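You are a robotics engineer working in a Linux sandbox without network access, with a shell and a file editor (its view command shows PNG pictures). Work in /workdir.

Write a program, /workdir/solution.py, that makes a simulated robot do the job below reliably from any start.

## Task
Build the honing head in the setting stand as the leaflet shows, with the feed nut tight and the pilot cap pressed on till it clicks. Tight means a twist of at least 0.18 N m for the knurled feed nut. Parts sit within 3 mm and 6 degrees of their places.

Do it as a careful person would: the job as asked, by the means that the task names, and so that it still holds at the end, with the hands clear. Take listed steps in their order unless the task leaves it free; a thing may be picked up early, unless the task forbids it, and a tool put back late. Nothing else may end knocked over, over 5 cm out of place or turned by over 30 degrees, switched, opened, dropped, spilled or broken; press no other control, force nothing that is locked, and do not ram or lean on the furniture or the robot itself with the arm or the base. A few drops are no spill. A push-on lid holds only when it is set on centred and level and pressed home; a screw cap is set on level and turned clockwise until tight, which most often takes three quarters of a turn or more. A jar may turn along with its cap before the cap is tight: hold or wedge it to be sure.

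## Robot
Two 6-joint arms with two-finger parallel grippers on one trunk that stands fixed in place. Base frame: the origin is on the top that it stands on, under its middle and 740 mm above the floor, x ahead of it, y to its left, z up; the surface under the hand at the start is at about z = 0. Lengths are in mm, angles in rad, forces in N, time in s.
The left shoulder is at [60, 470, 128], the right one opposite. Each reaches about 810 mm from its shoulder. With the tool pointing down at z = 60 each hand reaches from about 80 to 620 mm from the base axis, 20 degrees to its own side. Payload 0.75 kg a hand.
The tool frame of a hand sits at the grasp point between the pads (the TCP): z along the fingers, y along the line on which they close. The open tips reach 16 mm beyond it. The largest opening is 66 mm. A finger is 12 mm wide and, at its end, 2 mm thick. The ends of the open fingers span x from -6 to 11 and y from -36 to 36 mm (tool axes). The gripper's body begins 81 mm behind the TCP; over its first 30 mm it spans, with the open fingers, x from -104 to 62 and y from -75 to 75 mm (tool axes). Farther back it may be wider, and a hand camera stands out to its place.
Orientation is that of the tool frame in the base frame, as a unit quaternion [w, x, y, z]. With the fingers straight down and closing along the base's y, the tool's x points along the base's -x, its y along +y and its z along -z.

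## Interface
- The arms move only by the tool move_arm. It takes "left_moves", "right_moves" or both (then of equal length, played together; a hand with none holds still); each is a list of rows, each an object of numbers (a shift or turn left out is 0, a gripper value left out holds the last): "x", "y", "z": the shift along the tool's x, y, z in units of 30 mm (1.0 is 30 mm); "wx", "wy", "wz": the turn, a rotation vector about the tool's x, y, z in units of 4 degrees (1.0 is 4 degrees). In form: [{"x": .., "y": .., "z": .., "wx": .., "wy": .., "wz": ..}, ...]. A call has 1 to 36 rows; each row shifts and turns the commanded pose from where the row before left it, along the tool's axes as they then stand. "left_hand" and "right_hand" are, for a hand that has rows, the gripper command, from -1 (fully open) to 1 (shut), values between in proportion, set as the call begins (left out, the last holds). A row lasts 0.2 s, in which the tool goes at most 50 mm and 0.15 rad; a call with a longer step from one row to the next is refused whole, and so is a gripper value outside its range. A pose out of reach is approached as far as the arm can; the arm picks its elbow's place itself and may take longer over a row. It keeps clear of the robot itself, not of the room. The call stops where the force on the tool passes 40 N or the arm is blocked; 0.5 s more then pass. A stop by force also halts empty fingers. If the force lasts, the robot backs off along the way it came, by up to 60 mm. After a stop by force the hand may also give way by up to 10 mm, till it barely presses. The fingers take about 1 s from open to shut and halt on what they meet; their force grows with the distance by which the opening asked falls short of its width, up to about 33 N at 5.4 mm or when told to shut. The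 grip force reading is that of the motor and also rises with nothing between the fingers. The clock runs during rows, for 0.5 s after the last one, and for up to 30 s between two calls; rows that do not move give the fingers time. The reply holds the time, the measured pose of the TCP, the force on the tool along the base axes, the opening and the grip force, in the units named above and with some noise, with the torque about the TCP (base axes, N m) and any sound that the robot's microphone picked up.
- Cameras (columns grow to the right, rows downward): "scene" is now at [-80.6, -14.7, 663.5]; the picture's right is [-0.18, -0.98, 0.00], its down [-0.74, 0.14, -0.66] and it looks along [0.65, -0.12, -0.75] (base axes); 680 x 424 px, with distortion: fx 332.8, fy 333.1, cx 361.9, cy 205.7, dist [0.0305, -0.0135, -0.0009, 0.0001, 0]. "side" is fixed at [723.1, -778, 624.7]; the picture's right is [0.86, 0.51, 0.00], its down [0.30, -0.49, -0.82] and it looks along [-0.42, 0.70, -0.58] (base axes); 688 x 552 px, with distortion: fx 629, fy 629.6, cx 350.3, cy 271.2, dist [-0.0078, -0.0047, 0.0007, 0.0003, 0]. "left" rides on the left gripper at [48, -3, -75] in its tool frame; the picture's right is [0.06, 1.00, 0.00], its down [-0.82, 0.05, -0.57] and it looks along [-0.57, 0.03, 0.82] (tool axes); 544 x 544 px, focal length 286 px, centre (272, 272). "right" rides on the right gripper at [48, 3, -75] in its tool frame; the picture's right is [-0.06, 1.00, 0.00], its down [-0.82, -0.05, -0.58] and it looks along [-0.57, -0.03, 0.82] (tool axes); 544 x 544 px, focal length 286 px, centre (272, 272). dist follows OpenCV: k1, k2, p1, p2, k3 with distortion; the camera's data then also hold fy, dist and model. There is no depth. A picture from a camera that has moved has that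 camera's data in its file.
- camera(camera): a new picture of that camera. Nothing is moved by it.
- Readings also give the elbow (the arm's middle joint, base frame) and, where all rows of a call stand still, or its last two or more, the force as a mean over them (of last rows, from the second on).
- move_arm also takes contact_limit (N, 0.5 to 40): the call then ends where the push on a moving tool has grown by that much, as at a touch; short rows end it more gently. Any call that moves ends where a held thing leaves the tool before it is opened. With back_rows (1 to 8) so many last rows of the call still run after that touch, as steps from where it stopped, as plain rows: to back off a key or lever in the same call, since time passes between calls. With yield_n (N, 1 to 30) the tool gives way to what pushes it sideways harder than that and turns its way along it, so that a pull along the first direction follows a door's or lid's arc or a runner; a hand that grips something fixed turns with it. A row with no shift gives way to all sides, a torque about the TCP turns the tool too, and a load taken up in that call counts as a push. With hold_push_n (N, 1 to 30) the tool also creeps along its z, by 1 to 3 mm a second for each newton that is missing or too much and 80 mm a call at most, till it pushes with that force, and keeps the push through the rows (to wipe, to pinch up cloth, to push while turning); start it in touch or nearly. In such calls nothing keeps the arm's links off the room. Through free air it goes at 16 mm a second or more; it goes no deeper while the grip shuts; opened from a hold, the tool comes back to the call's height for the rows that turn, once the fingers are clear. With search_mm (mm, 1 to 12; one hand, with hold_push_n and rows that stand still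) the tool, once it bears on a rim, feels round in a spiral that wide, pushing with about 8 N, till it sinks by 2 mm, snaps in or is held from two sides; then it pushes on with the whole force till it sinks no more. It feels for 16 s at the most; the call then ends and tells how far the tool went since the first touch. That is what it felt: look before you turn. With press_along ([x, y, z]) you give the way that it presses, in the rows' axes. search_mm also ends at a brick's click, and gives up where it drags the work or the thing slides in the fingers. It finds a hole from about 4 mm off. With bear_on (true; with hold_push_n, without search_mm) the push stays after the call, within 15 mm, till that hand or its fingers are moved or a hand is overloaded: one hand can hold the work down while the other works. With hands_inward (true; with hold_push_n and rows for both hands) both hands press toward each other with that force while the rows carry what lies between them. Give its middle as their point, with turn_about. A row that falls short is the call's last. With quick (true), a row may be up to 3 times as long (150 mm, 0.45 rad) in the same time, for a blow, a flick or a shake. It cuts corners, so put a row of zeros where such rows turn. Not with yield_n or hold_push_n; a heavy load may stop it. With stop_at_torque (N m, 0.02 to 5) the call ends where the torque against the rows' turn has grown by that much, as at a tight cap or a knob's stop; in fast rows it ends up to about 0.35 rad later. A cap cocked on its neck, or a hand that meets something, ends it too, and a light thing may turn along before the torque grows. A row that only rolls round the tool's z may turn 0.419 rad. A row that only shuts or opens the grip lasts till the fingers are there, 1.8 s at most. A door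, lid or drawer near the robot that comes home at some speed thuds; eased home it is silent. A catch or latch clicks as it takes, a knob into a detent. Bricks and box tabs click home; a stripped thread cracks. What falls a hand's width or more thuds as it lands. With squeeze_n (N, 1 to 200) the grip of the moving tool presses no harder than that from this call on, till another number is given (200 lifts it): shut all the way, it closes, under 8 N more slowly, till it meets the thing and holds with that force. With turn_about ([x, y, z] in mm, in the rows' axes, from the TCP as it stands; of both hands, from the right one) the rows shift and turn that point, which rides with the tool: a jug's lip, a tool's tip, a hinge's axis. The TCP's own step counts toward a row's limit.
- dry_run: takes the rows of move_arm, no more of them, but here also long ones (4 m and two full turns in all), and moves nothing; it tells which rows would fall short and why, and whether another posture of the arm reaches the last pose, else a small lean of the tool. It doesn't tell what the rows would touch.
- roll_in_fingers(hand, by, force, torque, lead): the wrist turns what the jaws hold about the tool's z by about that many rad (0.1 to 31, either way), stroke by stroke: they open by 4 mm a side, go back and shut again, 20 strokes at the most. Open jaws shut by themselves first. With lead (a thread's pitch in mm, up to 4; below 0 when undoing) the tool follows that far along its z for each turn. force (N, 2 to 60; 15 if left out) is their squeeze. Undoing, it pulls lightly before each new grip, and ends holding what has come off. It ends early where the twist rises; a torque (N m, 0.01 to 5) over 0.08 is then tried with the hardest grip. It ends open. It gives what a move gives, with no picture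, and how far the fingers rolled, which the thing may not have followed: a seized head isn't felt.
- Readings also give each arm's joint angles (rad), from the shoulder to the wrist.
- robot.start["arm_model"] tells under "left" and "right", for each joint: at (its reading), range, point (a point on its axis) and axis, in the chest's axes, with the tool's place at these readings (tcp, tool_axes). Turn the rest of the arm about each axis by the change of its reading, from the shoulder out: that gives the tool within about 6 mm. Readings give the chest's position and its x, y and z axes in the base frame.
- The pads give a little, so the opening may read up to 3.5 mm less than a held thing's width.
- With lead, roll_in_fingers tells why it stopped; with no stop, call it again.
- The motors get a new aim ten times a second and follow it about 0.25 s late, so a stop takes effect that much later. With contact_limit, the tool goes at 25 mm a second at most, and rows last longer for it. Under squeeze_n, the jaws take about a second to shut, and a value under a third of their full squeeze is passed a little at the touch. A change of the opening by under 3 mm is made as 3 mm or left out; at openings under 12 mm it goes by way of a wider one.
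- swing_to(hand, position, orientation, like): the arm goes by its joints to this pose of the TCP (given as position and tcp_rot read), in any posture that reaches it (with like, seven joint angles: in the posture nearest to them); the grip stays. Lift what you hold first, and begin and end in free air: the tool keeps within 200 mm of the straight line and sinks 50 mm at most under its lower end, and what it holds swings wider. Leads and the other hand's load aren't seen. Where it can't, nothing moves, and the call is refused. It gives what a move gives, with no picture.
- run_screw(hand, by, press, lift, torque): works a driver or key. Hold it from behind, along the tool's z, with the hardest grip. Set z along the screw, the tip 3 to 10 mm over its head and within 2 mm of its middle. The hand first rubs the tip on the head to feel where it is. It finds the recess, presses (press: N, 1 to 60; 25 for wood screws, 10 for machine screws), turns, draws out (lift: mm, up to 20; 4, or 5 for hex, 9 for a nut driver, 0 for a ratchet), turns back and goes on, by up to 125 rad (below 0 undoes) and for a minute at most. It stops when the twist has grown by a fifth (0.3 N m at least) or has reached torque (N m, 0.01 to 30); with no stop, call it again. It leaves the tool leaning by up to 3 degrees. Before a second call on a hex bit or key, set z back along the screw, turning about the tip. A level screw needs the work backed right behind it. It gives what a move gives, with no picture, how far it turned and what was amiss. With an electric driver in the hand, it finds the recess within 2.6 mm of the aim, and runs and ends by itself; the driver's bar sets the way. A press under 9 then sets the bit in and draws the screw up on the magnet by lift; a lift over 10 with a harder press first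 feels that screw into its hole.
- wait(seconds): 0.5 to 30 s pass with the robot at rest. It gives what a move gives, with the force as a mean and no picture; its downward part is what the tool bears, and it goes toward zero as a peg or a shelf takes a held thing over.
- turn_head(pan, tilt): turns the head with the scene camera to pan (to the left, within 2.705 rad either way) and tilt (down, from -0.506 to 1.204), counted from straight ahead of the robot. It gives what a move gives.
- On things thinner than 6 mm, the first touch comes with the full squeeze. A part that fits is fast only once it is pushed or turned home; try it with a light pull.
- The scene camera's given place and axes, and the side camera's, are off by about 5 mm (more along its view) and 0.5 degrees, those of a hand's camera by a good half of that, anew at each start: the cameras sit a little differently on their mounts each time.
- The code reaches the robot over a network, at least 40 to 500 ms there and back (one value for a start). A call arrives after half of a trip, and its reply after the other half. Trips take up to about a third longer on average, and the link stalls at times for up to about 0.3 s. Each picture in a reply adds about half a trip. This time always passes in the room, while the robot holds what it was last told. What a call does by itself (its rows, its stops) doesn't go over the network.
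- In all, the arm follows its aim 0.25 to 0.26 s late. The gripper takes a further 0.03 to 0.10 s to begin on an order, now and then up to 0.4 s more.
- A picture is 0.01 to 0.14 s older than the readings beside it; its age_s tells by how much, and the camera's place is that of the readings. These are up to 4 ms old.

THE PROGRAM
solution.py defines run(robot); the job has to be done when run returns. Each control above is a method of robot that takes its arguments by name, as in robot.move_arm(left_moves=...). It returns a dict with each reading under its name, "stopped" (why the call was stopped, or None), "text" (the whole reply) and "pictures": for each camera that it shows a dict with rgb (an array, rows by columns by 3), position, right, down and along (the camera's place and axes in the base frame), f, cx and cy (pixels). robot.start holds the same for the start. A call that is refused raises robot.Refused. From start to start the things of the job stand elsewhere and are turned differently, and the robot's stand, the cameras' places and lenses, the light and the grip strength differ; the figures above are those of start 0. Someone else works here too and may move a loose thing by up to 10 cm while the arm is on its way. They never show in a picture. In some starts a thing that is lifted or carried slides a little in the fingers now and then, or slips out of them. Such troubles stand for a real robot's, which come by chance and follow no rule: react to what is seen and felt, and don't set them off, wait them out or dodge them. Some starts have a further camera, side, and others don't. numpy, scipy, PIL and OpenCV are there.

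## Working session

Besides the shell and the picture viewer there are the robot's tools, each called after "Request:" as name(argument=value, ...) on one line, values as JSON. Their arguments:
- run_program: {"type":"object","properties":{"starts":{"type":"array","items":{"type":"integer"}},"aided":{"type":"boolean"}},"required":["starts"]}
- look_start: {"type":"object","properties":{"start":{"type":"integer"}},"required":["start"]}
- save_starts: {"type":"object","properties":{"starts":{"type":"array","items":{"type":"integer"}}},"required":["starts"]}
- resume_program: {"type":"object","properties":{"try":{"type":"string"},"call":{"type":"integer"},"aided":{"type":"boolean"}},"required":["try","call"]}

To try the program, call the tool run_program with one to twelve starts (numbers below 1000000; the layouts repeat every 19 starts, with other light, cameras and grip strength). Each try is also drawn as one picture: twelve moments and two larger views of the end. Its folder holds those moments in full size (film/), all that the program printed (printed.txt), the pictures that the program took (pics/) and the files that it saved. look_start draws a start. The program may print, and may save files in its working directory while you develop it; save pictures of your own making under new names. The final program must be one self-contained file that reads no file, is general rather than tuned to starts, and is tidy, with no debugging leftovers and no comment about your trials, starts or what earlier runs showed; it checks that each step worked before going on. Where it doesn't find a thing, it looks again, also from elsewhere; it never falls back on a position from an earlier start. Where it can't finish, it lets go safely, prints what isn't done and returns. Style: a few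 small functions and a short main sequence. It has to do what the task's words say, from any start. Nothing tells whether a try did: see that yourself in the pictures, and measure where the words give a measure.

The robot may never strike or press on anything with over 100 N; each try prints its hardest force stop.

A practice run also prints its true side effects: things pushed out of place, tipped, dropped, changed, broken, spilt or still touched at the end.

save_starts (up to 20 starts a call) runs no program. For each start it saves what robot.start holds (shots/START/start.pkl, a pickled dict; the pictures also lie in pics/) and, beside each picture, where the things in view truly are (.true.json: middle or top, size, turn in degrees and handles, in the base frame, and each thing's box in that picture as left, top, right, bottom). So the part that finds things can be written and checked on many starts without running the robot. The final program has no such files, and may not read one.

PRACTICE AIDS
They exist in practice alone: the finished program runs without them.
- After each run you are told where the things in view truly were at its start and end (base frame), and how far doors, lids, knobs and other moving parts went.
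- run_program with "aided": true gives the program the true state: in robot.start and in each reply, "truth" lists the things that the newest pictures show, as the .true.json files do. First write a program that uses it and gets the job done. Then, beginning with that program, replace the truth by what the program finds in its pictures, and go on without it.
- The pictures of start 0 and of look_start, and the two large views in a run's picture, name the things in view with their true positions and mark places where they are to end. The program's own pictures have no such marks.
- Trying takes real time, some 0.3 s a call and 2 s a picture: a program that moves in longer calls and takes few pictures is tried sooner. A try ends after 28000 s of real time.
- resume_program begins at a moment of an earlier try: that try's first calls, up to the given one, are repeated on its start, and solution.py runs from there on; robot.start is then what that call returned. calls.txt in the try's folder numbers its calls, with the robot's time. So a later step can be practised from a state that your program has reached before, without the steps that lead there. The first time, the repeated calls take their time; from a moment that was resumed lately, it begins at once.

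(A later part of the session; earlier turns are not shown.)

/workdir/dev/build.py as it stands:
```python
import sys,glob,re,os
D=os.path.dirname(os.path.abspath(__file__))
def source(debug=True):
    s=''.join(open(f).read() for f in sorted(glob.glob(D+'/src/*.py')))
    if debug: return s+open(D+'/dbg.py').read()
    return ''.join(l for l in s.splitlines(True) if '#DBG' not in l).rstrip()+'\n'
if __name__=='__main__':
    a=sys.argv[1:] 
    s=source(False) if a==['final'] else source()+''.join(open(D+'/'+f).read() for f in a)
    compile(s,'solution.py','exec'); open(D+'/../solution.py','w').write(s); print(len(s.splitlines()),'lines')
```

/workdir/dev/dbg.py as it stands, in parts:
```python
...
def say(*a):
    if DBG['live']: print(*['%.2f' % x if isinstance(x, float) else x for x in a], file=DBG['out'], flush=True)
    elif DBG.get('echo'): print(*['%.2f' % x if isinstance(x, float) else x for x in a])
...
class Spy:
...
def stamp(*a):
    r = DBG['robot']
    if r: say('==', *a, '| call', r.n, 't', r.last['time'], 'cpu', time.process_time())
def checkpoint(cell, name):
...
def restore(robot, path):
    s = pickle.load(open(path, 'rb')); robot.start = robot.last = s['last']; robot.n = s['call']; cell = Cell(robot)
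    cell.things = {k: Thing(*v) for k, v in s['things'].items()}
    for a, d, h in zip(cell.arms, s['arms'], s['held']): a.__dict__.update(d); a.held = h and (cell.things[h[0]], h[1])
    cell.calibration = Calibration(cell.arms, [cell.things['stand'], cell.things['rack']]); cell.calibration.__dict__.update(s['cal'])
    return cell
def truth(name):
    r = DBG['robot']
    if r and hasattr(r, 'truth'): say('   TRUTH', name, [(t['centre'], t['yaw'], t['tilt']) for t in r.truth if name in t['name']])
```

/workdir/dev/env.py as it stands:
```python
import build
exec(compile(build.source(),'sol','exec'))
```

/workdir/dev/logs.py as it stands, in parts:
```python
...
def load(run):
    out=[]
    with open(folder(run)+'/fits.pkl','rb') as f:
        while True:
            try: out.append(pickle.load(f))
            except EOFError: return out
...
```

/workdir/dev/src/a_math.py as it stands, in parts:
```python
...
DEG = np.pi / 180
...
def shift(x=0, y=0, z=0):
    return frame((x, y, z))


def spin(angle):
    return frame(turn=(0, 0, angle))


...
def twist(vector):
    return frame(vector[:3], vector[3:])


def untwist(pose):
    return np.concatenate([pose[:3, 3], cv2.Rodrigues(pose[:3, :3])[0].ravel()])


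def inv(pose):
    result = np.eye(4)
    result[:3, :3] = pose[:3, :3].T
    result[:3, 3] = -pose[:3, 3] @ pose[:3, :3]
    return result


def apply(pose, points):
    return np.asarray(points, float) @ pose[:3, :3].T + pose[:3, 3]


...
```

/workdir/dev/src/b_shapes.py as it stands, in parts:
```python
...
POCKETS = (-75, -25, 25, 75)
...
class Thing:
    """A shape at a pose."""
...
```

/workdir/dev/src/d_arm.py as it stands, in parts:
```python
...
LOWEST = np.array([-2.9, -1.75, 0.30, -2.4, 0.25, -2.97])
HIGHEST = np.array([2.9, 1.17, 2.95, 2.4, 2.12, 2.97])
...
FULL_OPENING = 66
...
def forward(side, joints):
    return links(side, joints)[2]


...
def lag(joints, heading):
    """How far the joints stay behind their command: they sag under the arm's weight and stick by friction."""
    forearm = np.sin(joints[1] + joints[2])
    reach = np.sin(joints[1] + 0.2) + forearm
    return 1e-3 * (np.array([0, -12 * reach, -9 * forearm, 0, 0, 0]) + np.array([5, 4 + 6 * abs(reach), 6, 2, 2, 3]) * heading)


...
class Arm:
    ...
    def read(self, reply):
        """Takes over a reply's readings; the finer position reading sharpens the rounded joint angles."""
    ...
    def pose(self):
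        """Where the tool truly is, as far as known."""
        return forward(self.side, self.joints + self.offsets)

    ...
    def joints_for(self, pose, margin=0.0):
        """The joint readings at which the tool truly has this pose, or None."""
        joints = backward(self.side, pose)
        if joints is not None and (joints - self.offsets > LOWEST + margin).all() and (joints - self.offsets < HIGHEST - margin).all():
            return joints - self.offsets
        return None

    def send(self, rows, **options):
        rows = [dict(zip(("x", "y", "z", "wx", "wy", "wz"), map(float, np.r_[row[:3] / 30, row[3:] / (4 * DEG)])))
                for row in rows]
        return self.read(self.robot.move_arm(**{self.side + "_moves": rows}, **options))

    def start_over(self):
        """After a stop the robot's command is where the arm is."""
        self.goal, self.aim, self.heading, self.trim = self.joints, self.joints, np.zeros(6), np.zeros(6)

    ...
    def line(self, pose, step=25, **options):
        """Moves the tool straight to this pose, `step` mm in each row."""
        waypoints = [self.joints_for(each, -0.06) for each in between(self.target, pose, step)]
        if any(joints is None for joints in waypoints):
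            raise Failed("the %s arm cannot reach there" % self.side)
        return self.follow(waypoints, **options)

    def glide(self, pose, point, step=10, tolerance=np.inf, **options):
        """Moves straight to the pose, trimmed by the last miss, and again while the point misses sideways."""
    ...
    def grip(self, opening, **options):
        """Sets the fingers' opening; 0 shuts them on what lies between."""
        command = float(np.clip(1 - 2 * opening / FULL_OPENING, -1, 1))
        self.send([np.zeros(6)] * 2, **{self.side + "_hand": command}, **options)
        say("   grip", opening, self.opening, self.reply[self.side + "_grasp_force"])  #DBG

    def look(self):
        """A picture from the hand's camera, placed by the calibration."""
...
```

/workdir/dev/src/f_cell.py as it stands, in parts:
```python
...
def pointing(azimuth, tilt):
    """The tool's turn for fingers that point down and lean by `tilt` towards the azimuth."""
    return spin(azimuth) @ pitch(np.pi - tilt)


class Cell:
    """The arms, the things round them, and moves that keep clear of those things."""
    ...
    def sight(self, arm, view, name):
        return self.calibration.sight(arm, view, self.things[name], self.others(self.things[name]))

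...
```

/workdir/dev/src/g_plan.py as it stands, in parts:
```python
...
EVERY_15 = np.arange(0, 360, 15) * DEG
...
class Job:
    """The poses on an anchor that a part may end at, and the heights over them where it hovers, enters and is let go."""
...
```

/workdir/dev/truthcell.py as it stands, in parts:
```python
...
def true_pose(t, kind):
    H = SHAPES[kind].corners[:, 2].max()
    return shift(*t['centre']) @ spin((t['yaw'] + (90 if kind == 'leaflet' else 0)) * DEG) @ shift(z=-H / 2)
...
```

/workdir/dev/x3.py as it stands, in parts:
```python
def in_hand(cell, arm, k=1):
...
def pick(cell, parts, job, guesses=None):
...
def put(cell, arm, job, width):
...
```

```bash
cd /workdir; cut -c1-200 runs/017_start16/log.txt | grep -v "TRUTH \(cone\|spring\)"| tail -150
```

```text
  roll 1.28 1.276 [-0.07, -0.01, 0.1] [-3.2, -7.0, -0.9] [ -0.64  -0.32 153.8 ] 31.20 None
  roll 2.58 2.571 [-0.24, 0.08, 0.11] [-0.4, -2.1, 3.2] [ -0.66   0.24 153.21] 31.20 None
   TRUTH nut [([270.0, -50.0, 158.0], -133.0, 0)]
   TRUTH washer [([270.0, -49.0, 141.0], 173.0, 0)]
== stroke 0 | call 425 t 547.70 cpu 0.56
   grip 42 42.10 0.00
  roll -2.60 -2.583 [0.01, 0.0, -0.03] [-0.8, -2.1, -1.1] [  0.68   0.5  151.41] 42.10 None
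   glide [ 0.86  1.56 -1.99] [2.6, 5.7, 1.6]
   glide [-0.54  1.06 -2.23] [0.7, 1.8, 0.5]
   glide [-0.85  0.05 -2.16] [-1.0, -2.1, -1.7]
   glide [-1.04 -0.33 -2.08] [-1.7, -3.0, -1.0]
   glide [-0.35  0.65 -2.23] [0.8, 0.6, 0.8]
   grip 0 30.80 26.20
  roll -1.30 -1.307 [-0.13, 0.23, 0.08] [0.5, 0.0, 0.6] [ -0.35   0.26 150.96] 30.80 None
  roll -0.00 -0.003 [0.13, 0.23, 0.07] [-1.1, -2.4, 0.1] [ -0.86   0.25 150.95] 30.80 None
  roll 1.30 1.293 [-0.18, 0.19, 0.07] [3.0, 4.8, 5.6] [ -0.55   0.36 150.66] 30.80 None
  roll 2.60 2.588 [-0.13, 0.28, 0.12] [2.3, 3.7, 2.6] [ -0.65   0.26 150.39] 30.40 None
   TRUTH nut [([270.0, -50.0, 157.0], -71.0, 0)]
   TRUTH washer [([270.0, -50.0, 141.0], 171.0, 0)]
== stroke 1 | call 438 t 565.70 cpu 0.66
   grip 42 41.70 0.10
  roll -2.60 -2.578 [0.07, -0.04, -0.04] [-3.1, -4.4, -2.8] [ -0.62  -0.36 150.57] 41.70 None
   glide [-0.02 -0.16 -3.73] [0.6, 1.6, -0.3]
   grip 0 30.80 25.20
  roll -1.30 -1.316 [-0.11, 0.14, 0.07] [1.3, 1.0, 1.6] [ -0.56  -0.06 148.38] 30.80 None
  roll 0.00 -0.023 [0.07, 0.15, 0.12] [-0.9, -0.9, 1.2] [ -0.65   0.05 148.35] 30.80 None
  roll 1.30 1.285 [-0.02, 0.01, 0.1] [0.4, -1.1, 0.1] [ -0.65   0.05 148.16] 30.80 None
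  roll 2.60 2.580 [0.0, 0.13, 0.09] [-1.4, -2.6, 0.8] [ -0.95   0.07 148.15] 30.80 None
   TRUTH nut [([270.0, -50.0, 156.0], -9.0, 0)]
   TRUTH washer [([270.0, -50.0, 141.0], 171.0, 0)]
== stroke 2 | call 447 t 579.60 cpu 0.73
   grip 42 41.70 0.00
  roll -2.60 -2.594 [-0.06, 0.02, -0.08] [2.0, 4.3, 3.2] [  0.28   0.3  147.78] 41.70 None
   glide [ 0.26  0.27 -3.94] [1.0, 4.4, 2.5]
   grip 0 30.80 25.80
  roll -1.30 -1.319 [-0.2, 0.03, 0.11] [0.2, 3.8, 2.4] [ -0.24  -0.52 147.55] 30.80 None
  roll 0.00 -0.016 [0.13, 0.21, 0.09] [-1.9, -1.5, -0.1] [ -1.4   -0.72 147.22] 30.80 None
  roll 1.30 1.276 [-0.05, 0.09, 0.09] [1.4, 2.5, 0.3] [ -1.72   0.09 147.24] 30.80 None
  roll 2.60 2.580 [0.01, 0.26, 0.1] [1.4, 3.0, 0.4] [ -1.32   0.59 147.16] 30.80 None
   TRUTH nut [([269.0, -50.0, 155.0], 57.0, 0)]
   TRUTH washer [([270.0, -50.0, 141.0], 171.0, 0)]
== stroke 3 | call 456 t 593.70 cpu 0.80
   grip 42 41.70 0.00
  roll -2.60 -2.597 [0.02, -0.04, -0.03] [0.8, 3.1, -0.4] [ -0.23   0.29 147.07] 41.70 None
   glide [-0.82 -0.12 -3.87] [-0.9, -2.2, -0.5]
   glide [-0.71  0.19 -3.56] [-0.2, 0.6, 1.2]
   grip 0 30.40 25.80
  roll -1.95 -1.967 [0.19, 0.09, 0.09] [-1.0, -1.7, 0.3] [ -0.43  -0.01 147.05] 30.40 None
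  roll -1.30 -1.316 [-0.06, -0.02, 0.08] [0.3, 1.0, 3.1] [ -0.51  -0.07 146.76] 30.80 None
  roll -0.65 -0.668 [-0.18, 0.14, 0.1] [1.9, 2.9, 1.1] [ -0.65  -0.43 146.35] 30.80 None
  roll 0.00 -0.016 [-0.04, 0.12, 0.13] [2.7, 4.5, 2.8] [ -0.82  -0.09 146.16] 30.80 None
  roll 0.65 0.630 [-0.05, 0.09, 0.11] [0.1, 2.8, 0.7] [ -0.93  -0.09 146.06] 30.80 None
  roll 1.30 1.286 [-0.17, 0.08, 0.12] [3.8, 7.6, 4.2] [ -0.93   0.01 145.85] 30.80 None
  roll 1.95 1.934 [0.05, 0.1, 0.08] [-1.0, 0.5, 0.0] [ -0.93  -0.09 145.85] 30.80 None
  roll 2.60 2.587 [0.1, 0.23, 0.1] [0.6, 1.8, 1.0] [ -0.93   0.   145.75] 30.80 None
   TRUTH nut [([270.0, -50.0, 154.0], 123.0, 0)]
   TRUTH washer [([270.0, -50.0, 141.0], 171.0, 0)]
== stroke 4 | call 470 t 611.90 cpu 0.90
   grip 42 41.70 0.00
  roll -2.60 -2.588 [-0.07, 0.06, -0.11] [0.4, 1.2, 0.8] [ -0.32  -0.69 144.78] 41.70 None
   glide [-0.51 -0.27 -5.24] [-0.3, -0.1, -0.6]
   grip 0 31.20 26.30
  roll -1.95 -1.970 [-0.05, -0.03, 0.11] [-1.4, -3.0, 1.1] [ -0.82   0.02 144.59] 31.20 None
  roll -1.30 -1.321 [-0.1, 0.06, 0.13] [-0.6, -0.1, 0.3] [ -0.93  -0.11 144.59] 31.20 None
  roll -0.65 -0.672 [-0.03, 0.1, 0.09] [-1.0, -2.3, 0.2] [ -1.03  -0.11 144.58] 30.80 None
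  roll 0.00 -0.021 [0.11, 0.08, 0.05] [-1.1, -1.9, -0.6] [ -1.14  -0.12 144.58] 31.20 None
  roll 0.65 0.628 [-0.02, 0.07, 0.09] [1.8, 3.8, 1.4] [ -1.05   0.08 144.49] 31.20 None
  roll 1.30 1.278 [-0.16, 0.13, 0.09] [1.6, 3.2, -0.5] [ -1.05   0.08 144.38] 31.20 None
  roll 1.95 1.927 [-0.16, 0.11, 0.07] [2.0, 2.4, -0.2] [ -1.01   0.07 144.38] 30.80 None
  roll 2.60 2.576 [-0.09, 0.16, 0.06] [0.9, 2.2, -0.2] [ -1.02   0.16 144.38] 30.80 None
   TRUTH nut [([270.0, -50.0, 153.0], -173.0, 0)]
   TRUTH washer [([270.0, -50.0, 141.0], 171.0, 0)]
== stroke 5 | call 483 t 629.00 cpu 0.99
   grip 42 42.10 0.10
  roll -2.60 -2.592 [-0.07, 0.09, -0.08] [-0.1, 1.5, -0.1] [ -0.03  -0.93 144.47] 42.10 None
   glide [-0.2   0.89 -5.41] [3.2, 6.5, 1.4]
   glide [-0.3   0.8  -6.31] [3.6, 6.1, 2.1]
   glide [-1.21 -1.13 -6.39] [0.2, 0.5, -1.0]
   glide [-0.69 -0.8  -6.26] [-1.5, -3.4, -2.3]
   glide [-0.3   0.2  -6.13] [-0.4, -1.9, -1.3]
   grip 0 30.80 25.70
  roll -1.95 -1.950 [-0.11, 0.07, 0.12] [-1.2, -6.1, -0.1] [  0.28   0.16 143.09] 30.80 None
  roll -1.30 -1.307 [-0.17, 0.12, 0.11] [0.8, 0.7, 2.7] [  0.46   0.04 142.99] 30.80 None
  roll -0.65 -0.648 [-0.1, 0.25, 0.08] [-0.9, -1.1, 1.5] [ -0.22  -0.01 142.87] 30.80 None
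  roll 0.00 -0.002 [-0.1, 0.16, 0.07] [-0.5, -2.8, 0.2] [ -0.71   0.37 142.88] 30.80 None
  roll 0.65 0.648 [0.09, 0.12, 0.08] [-2.8, -5.6, 0.7] [ -1.02   0.66 142.68] 30.80 None
  roll 1.30 1.295 [0.08, 0.04, 0.09] [-1.9, -1.3, -0.4] [ -0.84   0.78 142.48] 30.80 None
  roll 1.95 1.946 [0.06, 0.01, 0.13] [-1.2, -1.5, 0.8] [ -0.92   1.   142.19] 30.80 None
  roll 2.60 2.595 [0.13, 0.11, 0.08] [-3.7, -6.3, -1.5] [ -1.03   1.17 142.09] 30.80 None
   TRUTH nut [([270.0, -50.0, 152.0], -109.0, 0)]
   TRUTH washer [([270.0, -50.0, 141.0], 171.0, 0)]
== stroke 6 | call 500 t 650.10 cpu 1.09
   grip 42 41.70 0.10
  roll -2.60 -2.576 [0.09, -0.02, -0.06] [-2.9, -6.5, -3.2] [ -0.03   0.9  143.4 ] 41.70 None
   glide [ 0.85  2.97 -4.45] [2.1, 4.4, 1.2]
   glide [-0.13  0.49 -4.43] [0.7, 0.3, 0.1]
   grip 0 31.20 26.30
  roll -1.95 -1.969 [-0.01, 0.07, 0.13] [1.5, 1.2, 0.0] [ -0.15   0.06 143.87] 31.20 None
  roll -1.30 -1.321 [-0.07, 0.06, 0.16] [0.7, 2.8, 0.4] [ -0.22  -0.23 143.86] 31.20 None
  roll -0.65 -0.665 [0.01, 0.19, 0.12] [-0.6, -0.4, -0.2] [ -0.55  -0.32 143.87] 31.20 None
  roll 0.00 -0.017 [0.01, 0.21, 0.1] [0.6, 1.9, 0.0] [ -0.85  -0.21 143.86] 31.20 None
  roll 0.65 0.634 [0.02, 0.08, 0.13] [1.4, 3.2, 1.7] [ -0.85  -0.01 143.77] 31.20 None
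  roll 1.30 1.281 [-0.18, 0.13, 0.15] [-0.8, 1.8, 0.3] [ -0.86   0.17 143.68] 31.20 None
  roll 1.95 1.930 [-0.03, -0.01, 0.19] [0.4, 1.9, 0.6] [ -1.02   0.62 143.59] 31.20 None
  roll 2.60 2.571 [-0.06, 0.09, 0.42] [1.8, 4.5, -0.1] [ -0.93   1.07 143.59] 31.20 None
   TRUTH nut [([270.0, -50.0, 151.0], -4.0, 0)]
   TRUTH washer [([270.0, -50.0, 141.0], 170.0, 0)]
== stroke 7 | call 514 t 668.20 cpu 1.19
```

```bash
cd /workdir/dev; cat > x4c.py <<'EOF'
def run(robot):
    robot = Spy(robot); cell = restore(robot, '/workdir/runs/017_start16/cp_stroke_7.pkl'); T = cell.things
    left, arm = cell.arms; nut = T['nut']; six = np.eye(6)[5]
    arm.goal, arm.aim = arm.goal - six * 1.3, arm.aim - six * 1.3
    def roll(to, **o):
        d = to - arm.goal[5]; n = int(np.ceil(abs(d) / 0.4))
        r = arm.send([six * d / n] * n + [six * 0] * 2, **o); arm.goal, arm.aim = arm.goal + six * d, arm.aim + six * d
        say('  roll %.2f %.3f' % (to, arm.joints[5]), r['right_torque'], r['right_opening'], r['stopped'])
        return r['right_torque'][2]
    for a in np.arange(1.6, 2.9, 0.12): roll(a)
    cell.look(arm); truth('nut'); truth('washer'); truth('body')
    arm.grip(42); cell.look(arm); truth('nut'); truth('body'); roll(0); arm.grip(0)
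    for a in np.r_[np.arange(0.02, 0.2, 0.02), np.arange(0.2, 2, 0.15)]:
        roll(a)
        if a in (0.2,): cell.look(arm); truth('nut'); truth('body')
    cell.look(arm); truth('nut'); truth('washer'); truth('body')
EOF
python3 build.py truthcell.py x3.py x4c.py
```

```text
1141 lines
```

Request:
resume_program(try="017_start16", call=511, aided=true)

```text
start 16: the program ran to its end; ended at 718 s after 39 calls; force stops 0; side effects: head nut is still touched; picture: runs/018_start16/film.png
truly, at the start (base frame, mm): head body middle [433.0, 20.0, 78.0], turned 67.0 degrees; honing stone middle [240.0, 265.0, 37.0], turned -180.0 degrees; honing stone middle [240.0, 215.0, 37.0], turned -180.0 degrees; honing stone middle [240.0, 165.0, 37.0], turned -180.0 degrees; honing stone middle [240.0, 115.0, 37.0], turned -180.0 degrees; expander cone middle [268.0, -346.0, 25.0], turned 142.0 degrees; retaining cup middle [243.0, -151.0, 8.0], turned 123.0 degrees; feed spring middle [178.0, -56.0, 9.0], turned 172.0 degrees; thrust washer middle [353.0, -334.0, 16.0], turned -94.0 degrees; knurled feed nut middle [207.0, -242.0, 7.0], turned 16.0 degrees; pilot cap middle [398.0, -227.0, 9.0], turned -76.0 degrees; leaflet middle [595.0, -31.0, 133.0], turned -93.0 degrees
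truly, at the end (base frame, mm): head body middle [272.0, -50.0, 95.0], turned 0.0 degrees; honing stone middle [290.0, -50.0, 79.0], turned -1.0 degrees; honing stone middle [254.0, -51.0, 80.0], turned -180.0 degrees; honing stone middle [272.0, -68.0, 80.0], turned -90.0 degrees; honing stone middle [272.0, -32.0, 80.0], turned 90.0 degrees; expander cone middle [272.0, -51.0, 96.0], turned 180.0 degrees; retaining cup middle [273.0, -50.0, 109.0], turned 136.0 degrees; feed spring middle [273.0, -50.0, 130.0], turned 100.0 degrees; thrust washer middle [274.0, -51.0, 142.0], turned 173.0 degrees; knurled feed nut middle [275.0, -51.0, 152.0], turned -3.0 degrees; pilot cap middle [398.0, -227.0, 9.0], turned -76.0 degrees; leaflet middle [595.0, -31.0, 133.0], turned -93.0 degrees
```

```bash
cd /workdir; cut -c1-200 runs/018_start16/log.txt | tail -150
```

```text
  roll 1.60 1.581 [-0.18, 0.15, 0.27] 31.20 None
  roll 1.72 1.703 [-0.14, 0.14, 0.31] 31.20 None
  roll 1.84 1.820 [-0.13, 0.12, 0.24] 31.20 None
  roll 1.96 1.944 [-0.16, 0.03, 0.2] 30.80 None
  roll 2.08 2.063 [-0.06, -0.05, 0.35] 30.80 None
  roll 2.20 2.182 [-0.12, 0.13, 0.29] 30.40 None
  roll 2.32 2.300 [-0.08, 0.09, 0.23] 30.80 None
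  roll 2.44 2.424 [-0.07, 0.11, 0.25] 30.80 None
  roll 2.56 2.539 [-0.05, 0.1, 0.36] 30.80 None
  roll 2.68 2.663 [0.2, -0.1, 0.32] 30.80 None
  roll 2.80 2.784 [0.15, -0.16, 0.33] 30.40 None
   TRUTH nut [([268.0, -52.0, 151.0], -4.0, 1)]
   TRUTH washer [([269.0, -52.0, 141.0], 171.0, 1)]
   TRUTH body [([269.0, -51.0, 94.0], -2.0, 1)]
   grip 42 42.50 0.00
   TRUTH nut [([270.0, -50.0, 151.0], -2.0, 0)]
   TRUTH body [([270.0, -50.0, 94.0], 0.0, 0)]
  roll 0.00 0.003 [-0.05, 0.09, -0.05] 42.50 None
   grip 0 30.80 26.60
  roll 0.02 0.010 [0.06, 0.01, 0.13] 30.40 None
  roll 0.04 0.026 [0.01, 0.15, 0.16] 30.80 None
  roll 0.06 0.049 [0.01, 0.17, 0.11] 30.80 None
  roll 0.08 0.066 [0.09, 0.12, 0.13] 30.80 None
  roll 0.10 0.087 [0.07, 0.15, 0.19] 30.80 None
  roll 0.12 0.106 [-0.05, 0.19, 0.24] 30.80 None
  roll 0.14 0.129 [0.01, 0.17, 0.21] 30.80 None
  roll 0.16 0.140 [0.07, -0.08, 0.27] 30.80 None
  roll 0.18 0.162 [0.01, 0.13, 0.27] 30.80 None
  roll 0.20 0.183 [-0.04, 0.14, 0.33] 30.80 None
   TRUTH nut [([270.0, -50.0, 151.0], -6.0, 0)]
   TRUTH body [([270.0, -50.0, 94.0], -3.0, 0)]
  roll 0.35 0.335 [0.12, 0.08, 0.33] 31.20 None
  roll 0.50 0.480 [-0.15, 0.12, 0.31] 30.40 None
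  roll 0.65 0.637 [-0.13, 0.13, 0.05] 28.90 None
  roll 0.80 0.785 [-0.1, 0.09, 0.18] 27.30 None
   >> 546 move_arm stopped in row 3 (right hand): the held thing left the tool; the commanded pose is now the measured one
  roll 0.95 0.939 [0.01, -0.06, -0.01] 0.00 stopped in row 3 (right hand): the held thing left the tool; the commanded pose is now the measured one
  roll 1.10 1.079 [0.1, -0.01, 0.08] 0.00 None
  roll 1.25 1.236 [0.03, 0.04, 0.08] 0.00 None
  roll 1.40 1.388 [0.07, 0.04, 0.05] 0.00 None
  roll 1.55 1.531 [0.06, -0.02, 0.11] 0.00 None
  roll 1.70 1.679 [0.05, -0.01, 0.08] 0.00 None
  roll 1.85 1.833 [-0.03, -0.08, 0.09] 0.00 None
   TRUTH nut [([275.0, -51.0, 152.0], -3.0, 2)]
   TRUTH washer [([274.0, -51.0, 142.0], 173.0, 2)]
   TRUTH body [([272.0, -50.0, 95.0], 0.0, 2)]
```

```bash
cd /workdir/dev; cat > x4d.py <<'EOF'
def run(robot):
    robot = Spy(robot); cell = restore(robot, '/workdir/runs/017_start16/cp_stroke_7.pkl'); T = cell.things
    left, arm = cell.arms; nut = T['nut']; six = np.eye(6)[5]; arm.held = None
    def on_axis(z, x=0, j6=0):
        j = arm.joints_for(shift(*apply(T['body'].pose, (0, 0, z))) @ pointing(1.09, 0)); j[5] = j6
        return forward(arm.side, j + arm.offsets) @ shift(x=-x)
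    for z, x in ((143, 0), (135, 0), (135, 3), (143, 3.5), (128, 0)):
        for k, limit in enumerate((0.25, 0.32, 0.4, 0.5)):
            arm.grip(44)
            if k == 0: arm.line(on_axis(z + 10, x, 0)); arm.glide(on_axis(z + 4, x, 0), np.zeros(3))
            arm.glide(on_axis(z, x, arm.goal[5]), np.zeros(3), 5, 1.0)
            arm.grip(0); j = arm.joints[5]; p = untwist(inv(arm.pose) @ T['body'].pose)[:3]
            r = arm.send([six * 0.06] * 6, stop_at_torque=limit)
            say('TEST', z, x, limit, p, 'turned %.3f' % (arm.joints[5] - j), r['right_torque'], r['right_opening'], r['stopped'])
            if r['stopped']: arm.start_over()
            else: arm.goal, arm.aim = arm.goal + six * 0.36, arm.aim + six * 0.36; break
        cell.look(arm); truth('nut'); truth('body')
    arm.grip(44); arm.glide(on_axis(137, 0, 0), np.zeros(3), 5, 1.0); arm.grip(0)
    r = arm.read(robot.roll_in_fingers(hand=arm.side, by=1, force=20, torque=0.25, lead=1.0)); print(r['text'][-200:])
    cell.look(arm); truth('nut'); truth('body')
EOF
python3 build.py truthcell.py x3.py x4d.py
```

```text
1145 lines
```

Request:
resume_program(try="017_start16", call=514, aided=true)

```text
start 16: the program ran to its end; ended at 772 s after 62 calls; force stops 0; side effects: none; picture: runs/019_start16/film.png
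truly, at the start (base frame, mm): head body middle [433.0, 20.0, 78.0], turned 67.0 degrees; honing stone middle [240.0, 265.0, 37.0], turned -180.0 degrees; honing stone middle [240.0, 215.0, 37.0], turned -180.0 degrees; honing stone middle [240.0, 165.0, 37.0], turned -180.0 degrees; honing stone middle [240.0, 115.0, 37.0], turned -180.0 degrees; expander cone middle [268.0, -346.0, 25.0], turned 142.0 degrees; retaining cup middle [243.0, -151.0, 8.0], turned 123.0 degrees; feed spring middle [178.0, -56.0, 9.0], turned 172.0 degrees; thrust washer middle [353.0, -334.0, 16.0], turned -94.0 degrees; knurled feed nut middle [207.0, -242.0, 7.0], turned 16.0 degrees; pilot cap middle [398.0, -227.0, 9.0], turned -76.0 degrees; leaflet middle [595.0, -31.0, 133.0], turned -93.0 degrees
truly, at the end (base frame, mm): head body middle [270.0, -50.0, 94.0], turned 1.0 degrees; honing stone middle [287.0, -50.0, 79.0], turned 1.0 degrees; honing stone middle [252.0, -51.0, 79.0], turned -179.0 degrees; honing stone middle [270.0, -68.0, 79.0], turned -88.0 degrees; expander cone middle [270.0, -50.0, 95.0], turned -179.0 degrees; retaining cup middle [270.0, -51.0, 108.0], turned 137.0 degrees; feed spring middle [269.0, -50.0, 129.0], turned 102.0 degrees; knurled feed nut middle [270.0, -50.0, 151.0], turned -2.0 degrees; pilot cap middle [398.0, -227.0, 9.0], turned -76.0 degrees; leaflet middle [595.0, -31.0, 133.0], turned -93.0 degrees
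0], [0.0, 1.0, 0.0], [0.0, 0.0, 1.0]]
head pan, tilt: [-0.016, 1.082]
stops so far: 1, the hardest at 41 N
fingers rolled: 0.087
strokes: 2
stopped: the twist at the wrist rose to the torque asked for
```

```bash
cd /workdir; cut -c1-260 runs/019_start16/log.txt | grep -v "glide\|grip 44\|>> .* move_arm"
```

```text
   grip 0 30.40 25.70
TEST 143 0 0.25 [ -0.08  -0.27 141.21] turned 0.176 [-0.03, -0.11, -0.19] 30.80 stopped in row 4 (right hand): the torque grew by the amount asked; the commanded pose is now the measured one
   grip 0 30.80 25.90
TEST 143 0 0.32 [ -0.81  -0.15 144.26] turned 0.347 [-0.06, 0.05, 0.27] 30.80 None
   TRUTH nut [([270.0, -50.0, 151.0], -4.0, 0)]
   TRUTH body [([270.0, -50.0, 94.0], -3.0, 0)]
   grip 0 27.70 26.00
TEST 135 0 0.25 [ -2.84  -0.8  130.44] turned 0.343 [0.1, -0.02, 0.26] 27.70 None
   TRUTH nut [([270.0, -50.0, 151.0], -5.0, 0)]
   TRUTH body [([270.0, -50.0, 94.0], -3.0, 0)]
   grip 0 28.50 26.10
TEST 135 3 0.25 [  2.24  -0.71 133.78] turned 0.349 [-0.05, 0.06, 0.27] 28.50 None
   TRUTH nut [([270.0, -50.0, 151.0], -5.0, 0)]
   TRUTH body [([270.0, -50.0, 94.0], -3.0, 0)]
   grip 0 30.80 25.80
TEST 143 3.50 0.25 [  1.22  -0.38 138.54] turned 0.211 [-0.13, -0.01, -0.14] 30.80 stopped in row 5 (right hand): the torque grew by the amount asked; the commanded pose is now the measured one
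   grip 0 30.80 25.70
TEST 143 3.50 0.32 [  3.53  -0.12 141.93] turned 0.353 [-0.03, 0.08, 0.26] 30.80 None
   TRUTH nut [([270.0, -50.0, 151.0], -6.0, 0)]
   TRUTH body [([270.0, -50.0, 94.0], -3.0, 0)]
   grip 0 26.50 26.40
TEST 128 0 0.25 [ -2.11  -0.84 126.28] turned 0.346 [-0.14, 0.07, 0.21] 26.10 None
   TRUTH nut [([270.0, -50.0, 151.0], -6.0, 0)]
   TRUTH body [([270.0, -50.0, 94.0], -3.0, 0)]
   grip 0 30.80 25.90
   >> 575 roll_in_fingers fingers rolled: 0.087 | strokes: 2 | stopped: the twist at the wrist rose to the torque asked for
   TRUTH nut [([270.0, -50.0, 151.0], -2.0, 0)]
   TRUTH body [([270.0, -50.0, 94.0], 1.0, 0)]
```

```bash
cd /workdir/dev; cat > x4e.py <<'EOF'
def see_body(cell, arm, view, k=1):
    cell.sight(arm, view, 'stand'); T = cell.things
    T['body'].pose = T['stand'].pose @ shift(z=16)
def run(robot):
    robot = Spy(robot); cell = restore(robot, '/workdir/runs/017_start16/cp_stroke_7.pkl'); T = cell.things
    left, arm = cell.arms; arm.held = None
    T['nut'].pose = T['body'].pose @ shift(z=128)
    arm.grip(44); arm.line(shift(z=60) @ arm.target)
    job = Job(T['body'], [shift(z=142) @ spin(a) for a in EVERY_15], 39, 14, 4)
    left.joints_for = lambda *a: None
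    arm, part, grasp = pick(cell, [T['cap']], job); stamp('cap picked')
    put(cell, arm, job, grasp.width); del left.joints_for
    checkpoint(cell, 'cap on')
    for k in range(12):
        arm.line(shift(z=-3) @ arm.target)
        say('press', k, (inv(T['body'].pose) @ arm.pose @ arm.held[1])[:3, 3], arm.reply['right_ft_force'], arm.opening)
        if k % 3 == 2: in_hand(cell, arm); truth('cap')
        if arm.reply['stopped']: break
EOF
python3 build.py truthcell.py x3.py x4e.py
```

```text
1143 lines
```

Request:
resume_program(try="017_start16", call=514, aided=true)

```text
start 16: the program ran to its end; ended at 716 s after 40 calls; force stops 1, the hardest at 40 N; side effects: head nut is still touched; head cap is still touched; picture: runs/020_start16/film.png
truly, at the start (base frame, mm): head body middle [433.0, 20.0, 78.0], turned 67.0 degrees; honing stone middle [240.0, 265.0, 37.0], turned -180.0 degrees; honing stone middle [240.0, 215.0, 37.0], turned -180.0 degrees; honing stone middle [240.0, 165.0, 37.0], turned -180.0 degrees; honing stone middle [240.0, 115.0, 37.0], turned -180.0 degrees; expander cone middle [268.0, -346.0, 25.0], turned 142.0 degrees; retaining cup middle [243.0, -151.0, 8.0], turned 123.0 degrees; feed spring middle [178.0, -56.0, 9.0], turned 172.0 degrees; thrust washer middle [353.0, -334.0, 16.0], turned -94.0 degrees; knurled feed nut middle [207.0, -242.0, 7.0], turned 16.0 degrees; pilot cap middle [398.0, -227.0, 9.0], turned -76.0 degrees; leaflet middle [595.0, -31.0, 133.0], turned -93.0 degrees
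truly, at the end (base frame, mm): head body middle [270.0, -50.0, 94.0], turned -3.0 degrees; honing stone middle [288.0, -51.0, 79.0], turned -3.0 degrees; honing stone middle [252.0, -49.0, 79.0], turned 177.0 degrees; honing stone middle [269.0, -68.0, 79.0], turned -92.0 degrees; expander cone middle [270.0, -50.0, 95.0], turned 177.0 degrees; retaining cup middle [270.0, -50.0, 108.0], turned 133.0 degrees; feed spring middle [270.0, -49.0, 129.0], turned 98.0 degrees; knurled feed nut middle [270.0, -49.0, 151.0], turned -4.0 degrees; pilot cap middle [270.0, -49.0, 172.0], turned -43.0 degrees; leaflet middle [595.0, -31.0, 133.0], turned -93.0 degrees
```

```bash
cd /workdir; cut -c1-260 runs/020_start16/log.txt
```

```text
   grip 44 44.10 0.10
   grasp right cap [ 398. -227.    0.] 1.52 [ 0.  0. -1.] 18
   grip 32 32.00 0.20
   travel right 20 2 [0.62 0.32 1.71 0.01 1.15 0.05]
   fit #1 cap 0.55 127 [ 1.77  6.53 -0.04] [ 0.09 -0.02 -0.24]
   glide [-0.56  0.09  0.93] [1.1, 0.2, 2.7]
   glide [0.3  0.49 0.08] [0.2, 1.3, 2.7]
   glide [-0.52 -0.46 -0.33] [1.1, 1.4, 2.0]
   grip 0 16.80 26.10
   fit #3 cap 0.47 101 [0.41 0.17 0.36] [ 1.14  0.66 -0.04]
   inhand 0.47 [ 0.37 -0.56 -0.39] [-0.34 -1.27  0.05]
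   fit #4 cap 0.62 99 [-0.02  0.21 -0.48] [-0.08 -0.24 -0.  ]
   inhand 0.62 [-0.27  0.04  0.48] [0.21 0.15 0.01]
== cap picked | call 527 t 686.60 cpu 1.27
   travel right 12 2 [ 1.1   0.44  1.    0.    1.75 -0.02]
   fit #5 cap 0.44 105 [ 0.08 -0.41 -0.99] [0.76 0.16 0.01]
   inhand 0.44 [0.65 0.05 0.98] [ 0.04 -0.78 -0.01]
   fit #5 stand 0.72 244 [-0.13 -0.15 -0.13] [-0.04  0.03  0.  ]
   sight stand 0.03
   glide [-0.55  0.99  0.41] [0.7, 1.1, 2.4]
   fit #6 cap 0.50 105 [-0.   -0.09 -0.3 ] [-0.12 -0.    0.01]
   inhand 0.50 [0.03 0.02 0.3 ] [-0.03  0.11 -0.01]
   fit #6 stand 0.71 239 [0.33 0.23 0.68] [ 0.05 -0.04  0.  ]
   sight stand 0.51
   glide [-0.93  0.14  1.5 ] [5.0, 10.6, 2.8]
   glide [-1.15 -0.6   1.08] [0.9, 0.9, -0.8]
   glide [-0.84 -0.19  1.19] [3.7, 5.5, 0.6]
   glide [-0.29  0.13  1.08] [3.7, 9.4, 3.2]
   TRUTH cap [([271.0, -50.0, 187.0], -43.0, 1)]
   glide [0.43 0.78 1.72] [2.6, 8.3, 2.7]
   z 16 foot over body [  0.44   0.77 159.72]
   glide [-0.12  0.29  3.32] [2.2, 6.1, 1.8]
   z 11 foot over body [ -0.12   0.29 156.32]
   glide [-0.4   0.37  2.31] [1.2, 5.5, 4.6]
   z 6 foot over body [ -0.4    0.37 150.31]
   glide [-0.36  0.44  7.01] [2.5, 5.1, 10.2]
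   z 1 foot over body [ -0.35   0.44 150.01]
   fit #7 cap 0.61 101 [ 0.1   0.12 -0.77] [-1.03 -0.49 -0.01]
   inhand 0.61 [-0.52 -0.05  0.82] [0.21 1.12 0.01]
   TRUTH cap [([271.0, -50.0, 173.0], -43.0, 1)]
== cap on | call 540 t 702.20 cpu 2.29
press 0 [ -0.14   0.59 149.17] [2.0, 5.1, 11.0] 17.20
   >> 542 move_arm heard: snap
press 1 [ -0.39   0.1  148.5 ] [1.5, 3.8, 14.7] 17.20
press 2 [ -0.33   0.21 148.41] [0.8, 2.1, 15.9] 17.20
   fit #8 cap 0.61 100 [ 0.05 -0.   -0.16] [-0.51 -0.18 -0.  ]
   inhand 0.61 [-0.19 -0.03  0.18] [0.04 0.54 0.  ]
   TRUTH cap [([270.0, -50.0, 172.0], -43.0, 0)]
press 3 [ -0.01   0.85 146.6 ] [0.3, 1.6, 18.1] 17.20
press 4 [  0.06   1.08 143.46] [-0.2, -0.2, 17.8] 17.20
press 5 [  0.26   1.48 138.88] [-0.7, 3.2, 21.6] 16.80
   fit #9 cap 0.19 78 [-0.49  1.94  1.68] [-0.51 -0.15 -0.01]
   inhand 0.19 [-2.19 -0.03 -1.67] [0.01 0.53 0.01]
   TRUTH cap [([270.0, -50.0, 172.0], -43.0, 0)]
press 6 [  0.42   1.58 138.87] [-0.4, 2.2, 27.9] 16.80
press 7 [  0.4    1.75 138.87] [-0.5, -0.1, 29.9] 16.80
press 8 [  0.55   1.95 138.9 ] [0.6, 0.4, 33.2] 16.80
   fit #10 cap 0.20 78 [-0.46  2.09  1.79] [-0.5  -0.09 -0.02]
   inhand 0.20 [-2.33 -0.12 -1.78] [-0.04  0.51  0.01]
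   TRUTH cap [([270.0, -49.0, 172.0], -43.0, 0)]
press 9 [  0.63   2.1  138.94] [1.5, 0.7, 37.6] 16.80
   >> 554 move_arm stopped in row 1 (right hand): the force on the tool passed its limit at 40 N (the readings are from after the stop); the commanded pose is now the measured one
   stopped: stopped in row 1 (right hand): the force on the tool passed its limit at 40 N (the readings are from after the stop); the commanded pose is now the measured one
press 10 [  0.29   2.32 138.94] [0.8, 0.9, 3.5] 16.80
```

```bash
cd /workdir
cd dev; cat > src/g_plan.py <<'EOF'


# ---------------------------------------------------------------- choosing grasps

TIP = np.array([3.0, 0, 16])
EVERY_15 = np.arange(0, 360, 15) * DEG
QUARTERS = np.arange(4) * np.pi / 2
BACK_OFF = 45


class Grasp:
    """The tool's pose in a part's frame, the part's width between the fingers, and how much is lost by choosing it."""

    def __init__(self, point, azimuth, tilt, depth, width, cost):
        self.tool = shift(*point) @ pointing(azimuth, tilt * DEG) @ shift(*(depth * np.eye(3)[2] - TIP))
        self.point, self.width, self.cost = point, width, cost


def round_grasps(height, depth, width, tilts=(0, 12, 25, 40, 55, -15, -30, -45), azimuths=EVERY_15):
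    """Grasps across the axis at this height, with the finger tips `depth` beyond it."""
    return [Grasp((0, 0, height), azimuth, tilt, depth, width, abs(tilt) / 25 + (tilt < 0)) for azimuth in azimuths for tilt in tilts]


def stone_grasps():
    grasps = []
    for tilt in (45, 38, 52, 30, 20, 0, -30, -45):
        cost = abs(tilt - 45) / 30
        grasps += [Grasp((-4.3, 0, 56), azimuth, tilt, 6, 11.8, cost) for azimuth in QUARTERS[::2]]
        grasps += [Grasp((-2.83, 0, 57.5), azimuth, tilt, 2, 5.9, cost + 1) for azimuth in QUARTERS[1::2]]
    return grasps


GRASPS = {"body": round_grasps(75, 7, 42, azimuths=QUARTERS),
          "stone": stone_grasps(),
          "cone": round_grasps(44, 6, 16.8),
          "cup": round_grasps(9, 5, 45),
          "spring": round_grasps(10, 5, 16),
          "washer": round_grasps(4, 3.5, 26),
          "nut": round_grasps(8, 4.5, 32),
          "cap": round_grasps(8, 4.5, 18)}


class Job:
    """The seats on an anchor that a part may go to, and the heights over them where it hovers, enters and is let go."""

    def __init__(self, anchor, seats, hover, entry, release):
        self.anchor, self.seats, self.hover, self.entry, self.release = anchor, seats, hover, entry, release
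        self.heights = np.linspace(hover, release, 5)

    def only(self, seats):
        return Job(self.anchor, seats, self.hover, self.entry, self.release)


def strain(joints):
    """A cost for postures that are close to a joint's limit or far from the wrist's middle."""
    room = np.minimum(joints - LOWEST, HIGHEST - joints)
    return 4 * np.maximum(0.25 - room, 0).sum() + 0.2 * abs(joints[3]) + 0.15 * abs(joints[5])


def rate(cell, arm, stages, part, ceiling, slack=0):
    """The cost of taking these (tool pose, opening) stages; infinite if one is out of reach or touches something."""
    postures = []
    for tool, _ in stages:
        postures.append(arm.joints_for(tool, 0.03 - 0.03 * slack))
        if postures[-1] is None or np.abs(postures[-1] - postures[-2:][0]).max() > 1.2:
            return np.inf
    cost, gap = max(map(strain, postures)), 12
    for joints, (_, opening) in zip(postures, stages):
        if cost + 6 / gap - 0.5 >= ceiling:
            return np.inf
        gap = min(gap, cell.gap(arm, joints, opening, [part], within=gap) + slack)
        if gap < 0.4:
            return np.inf
    return cost + 6 / gap - 0.5


def wide_for(grasp):
    return min(grasp.width + 14, FULL_OPENING)


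def pick_cost(cell, arm, part, grasp, ceiling=np.inf, slack=0):
    tool = part.pose @ grasp.tool
    cost = grasp.cost + 6 * abs(tool[2, 1]) + 3 * max(tool[2, 2] + 0.55, 0)
    stages = [(tool @ shift(z=-back), wide_for(grasp)) for back in (0, 15, 30, BACK_OFF)] + [(shift(z=50) @ tool, grasp.width)]
    return cost + rate(cell, arm, stages, part, ceiling - cost, slack) if cost < ceiling else np.inf


def best_seat(cell, arm, part, grasp_tool, width, job, slack=0):
    """The cost of the cheapest of the job's seats for a part that is held like this, and that seat."""
    best = (np.inf, None)
    for seat in job.seats:
        tools = [shift(z=height) @ job.anchor.pose @ seat @ grasp_tool for height in job.heights]
        stages = [(tool, width) for tool in tools] + [(tools[-1] @ shift(z=-back), width + 5) for back in (0, 15, BACK_OFF)]
        cost = rate(cell, arm, stages, part, best[0], slack)
        if cost < best[0]:
            best = (cost, seat)
    return best


def best_grasp(cell, part, job):
    """The cost, the arm and the grasp that serve best both to pick the part up and to take it to a seat."""
    best, seat_costs = (np.inf, None, None), {}
    for grasp, arm in itertools.product(sorted(GRASPS[part.kind], key=lambda each: each.cost), cell.arms):
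        cost = pick_cost(cell, arm, part, grasp, best[0])
        if cost < best[0]:
            alike = (arm, grasp if part.kind == "stone" else tuple(grasp.tool[2].round(3)))
            if alike not in seat_costs:
                seat_costs[alike] = best_seat(cell, arm, part, grasp.tool, grasp.width, job)[0]
            if cost + seat_costs[alike] < best[0]:
                best = (cost + seat_costs[alike], arm, grasp)
    return best
EOF
cat > q10.py <<'EOF'
from env import *
import json
def offline_cell(n):
    st=pickle.load(open(f'/workdir/shots/{n}/start.pkl','rb'))
    class R: start=st
    cell=Cell(R); return cell
exec(open('truthcell.py').read())
def all_truth(n):
    import glob
    out=[]
    for f in glob.glob(f'/workdir/shots/{n}/pics/*.true.json'):
        for t in json.load(open(f))['things']:
            if not any(o['name']==t['name'] and o['centre']==t['centre'] for o in out): out.append(t)
    return out
if __name__=='__main__':
  for n in (0,6,1,11,17,3,2,16):
    cell=offline_cell(n); tr=all_truth(n); T=cell.things
    rack=np.mean([t['centre'] for t in tr if 'stone' in t['name']],0)*[1,1,0]
    T['rack']=Thing('rack',shift(*rack)); T['stand']=Thing('stand',shift(rack[0]+30,rack[1]-240)); T['holder']=Thing('holder',shift(rack[0]+110,100))
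    for t in tr:
        if 'leaflet' in t['name']: T['leaflet']=Thing('leaflet',true_pose(t,'leaflet'))
    T['body']=Thing('body',T['stand'].pose@shift(z=16))
    S=[Thing('stone',T['rack'].pose@shift(0,y,6)@spin(np.pi)) for y in POCKETS]
    for i,s in enumerate(S): T['stone %d'%i]=s
    job=Job(T['body'],[spin(a)@shift(17.6,0,32.5) for a in QUARTERS],95,53.5,12)
    t0=time.process_time(); print('layout',n,rack)
    for s in S:
        row=[best_grasp(cell,s,job.only([seat])) for seat in job.seats]
        print('  ',['%4.1f %s w%d %3d'%(c,a.side[0],g.width,np.degrees(np.arccos(-g.tool[2,2]))) if a else '      -      ' for c,a,g in row])
    print('  cpu',time.process_time()-t0)
EOF
OMP_NUM_THREADS=1 python3 q10.py
```

```text
layout 0 [340. 140.   0.]
   ['      -      ', ' 1.5 l w11  45', ' 1.6 r w11  45', ' 1.6 r w11  45']
   ['      -      ', ' 1.5 l w11  45', '      -      ', ' 3.0 l w11  38']
   ['      -      ', ' 1.5 l w11  45', '      -      ', ' 2.6 l w11  45']
   ['      -      ', ' 1.6 l w11  45', '      -      ', ' 2.4 l w11  45']
  cpu 1.679536882
layout 6 [290. 140.   0.]
   [' 2.4 r w11  20', ' 1.5 l w11  45', ' 1.6 r w11  45', ' 1.6 r w11  45']
   ['      -      ', ' 1.5 l w11  45', ' 2.8 r w11  52', ' 2.0 l w11  38']
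   ['      -      ', ' 1.5 l w11  45', '      -      ', ' 2.0 l w11  45']
   ['      -      ', ' 1.6 l w11  45', '      -      ', ' 1.9 l w11  45']
  cpu 2.003783182
layout 1 [240. 140.   0.]
   [' 2.1 r w11  20', ' 1.6 l w11  38', ' 1.7 r w11  38', ' 1.7 r w11  38']
   ['      -      ', ' 1.5 l w11  45', '      -      ', ' 1.8 l w11  45']
   ['      -      ', ' 1.5 l w11  45', '      -      ', ' 1.8 l w11  45']
   ['      -      ', ' 1.5 l w11  45', '      -      ', ' 1.8 l w11  45']
  cpu 2.004304852
layout 11 [190. 140.   0.]
   [' 2.1 r w11  20', ' 1.8 l w11  20', ' 2.0 r w11  20', ' 1.8 l w11  45']
   ['      -      ', ' 1.5 l w11  45', '      -      ', ' 1.8 l w11  45']
   ['      -      ', ' 1.6 l w11  45', '      -      ', ' 1.8 l w11  45']
   ['      -      ', ' 1.6 l w11  45', '      -      ', ' 1.8 l w11  45']
  cpu 2.073309764000001
layout 17 [140. 140.   0.]
   [' 2.4 r w11  29', ' 2.2 r w11  29', ' 2.4 r w11  29', ' 1.9 l w11  38']
   ['      -      ', ' 1.6 l w11  38', '      -      ', ' 1.9 l w11  38']
   ['      -      ', ' 1.5 l w11  38', '      -      ', ' 1.9 l w11  38']
   ['      -      ', ' 1.5 l w11  38', '      -      ', ' 2.0 l w11  38']
  cpu 1.8573981689999997
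layout 3 [240.  90.   0.]
   [' 2.1 r w11  20', ' 1.5 l w11  38', ' 1.8 r w11  38', ' 1.7 r w11  38']
   [' 2.1 r w11  29', ' 1.5 l w11  38', ' 1.7 r w11  38', ' 1.7 r w11  38']
   ['      -      ', ' 1.5 l w11  45', '      -      ', ' 1.8 l w11  45']
   ['      -      ', ' 1.5 l w11  45', '      -      ', ' 1.8 l w11  45']
  cpu 1.9260564319999993
layout 2 [190. 190.   0.]
   [' 2.4 l w11  29', ' 1.6 l w11  38', ' 1.9 l w11  29', ' 2.0 l w11  45']
   [' 2.4 l w11  29', ' 1.6 l w11  38', ' 1.9 l w11  29', ' 2.0 l w11  45']
   [' 2.4 l w11  29', ' 1.6 l w11  38', ' 1.9 l w11  29', ' 2.0 l w11  45']
   [' 2.4 l w11  29', ' 1.6 l w11  38', ' 1.9 l w11  29', ' 2.0 l w11  45']
  cpu 1.7216350029999994
layout 16 [240. 190.   0.]
   [' 2.0 l w11  45', ' 1.6 l w11  45', ' 1.8 l w11  38', ' 1.9 l w11  45']
   [' 2.0 l w11  45', ' 1.6 l w11  45', ' 1.8 l w11  38', ' 1.9 l w11  45']
   [' 2.0 l w11  45', ' 1.6 l w11  45', ' 1.8 l w11  38', ' 1.9 l w11  45']
   [' 2.0 l w11  45', ' 1.6 l w11  45', ' 1.8 l w11  38', ' 1.9 l w11  45']
  cpu 1.7286728290000006
```

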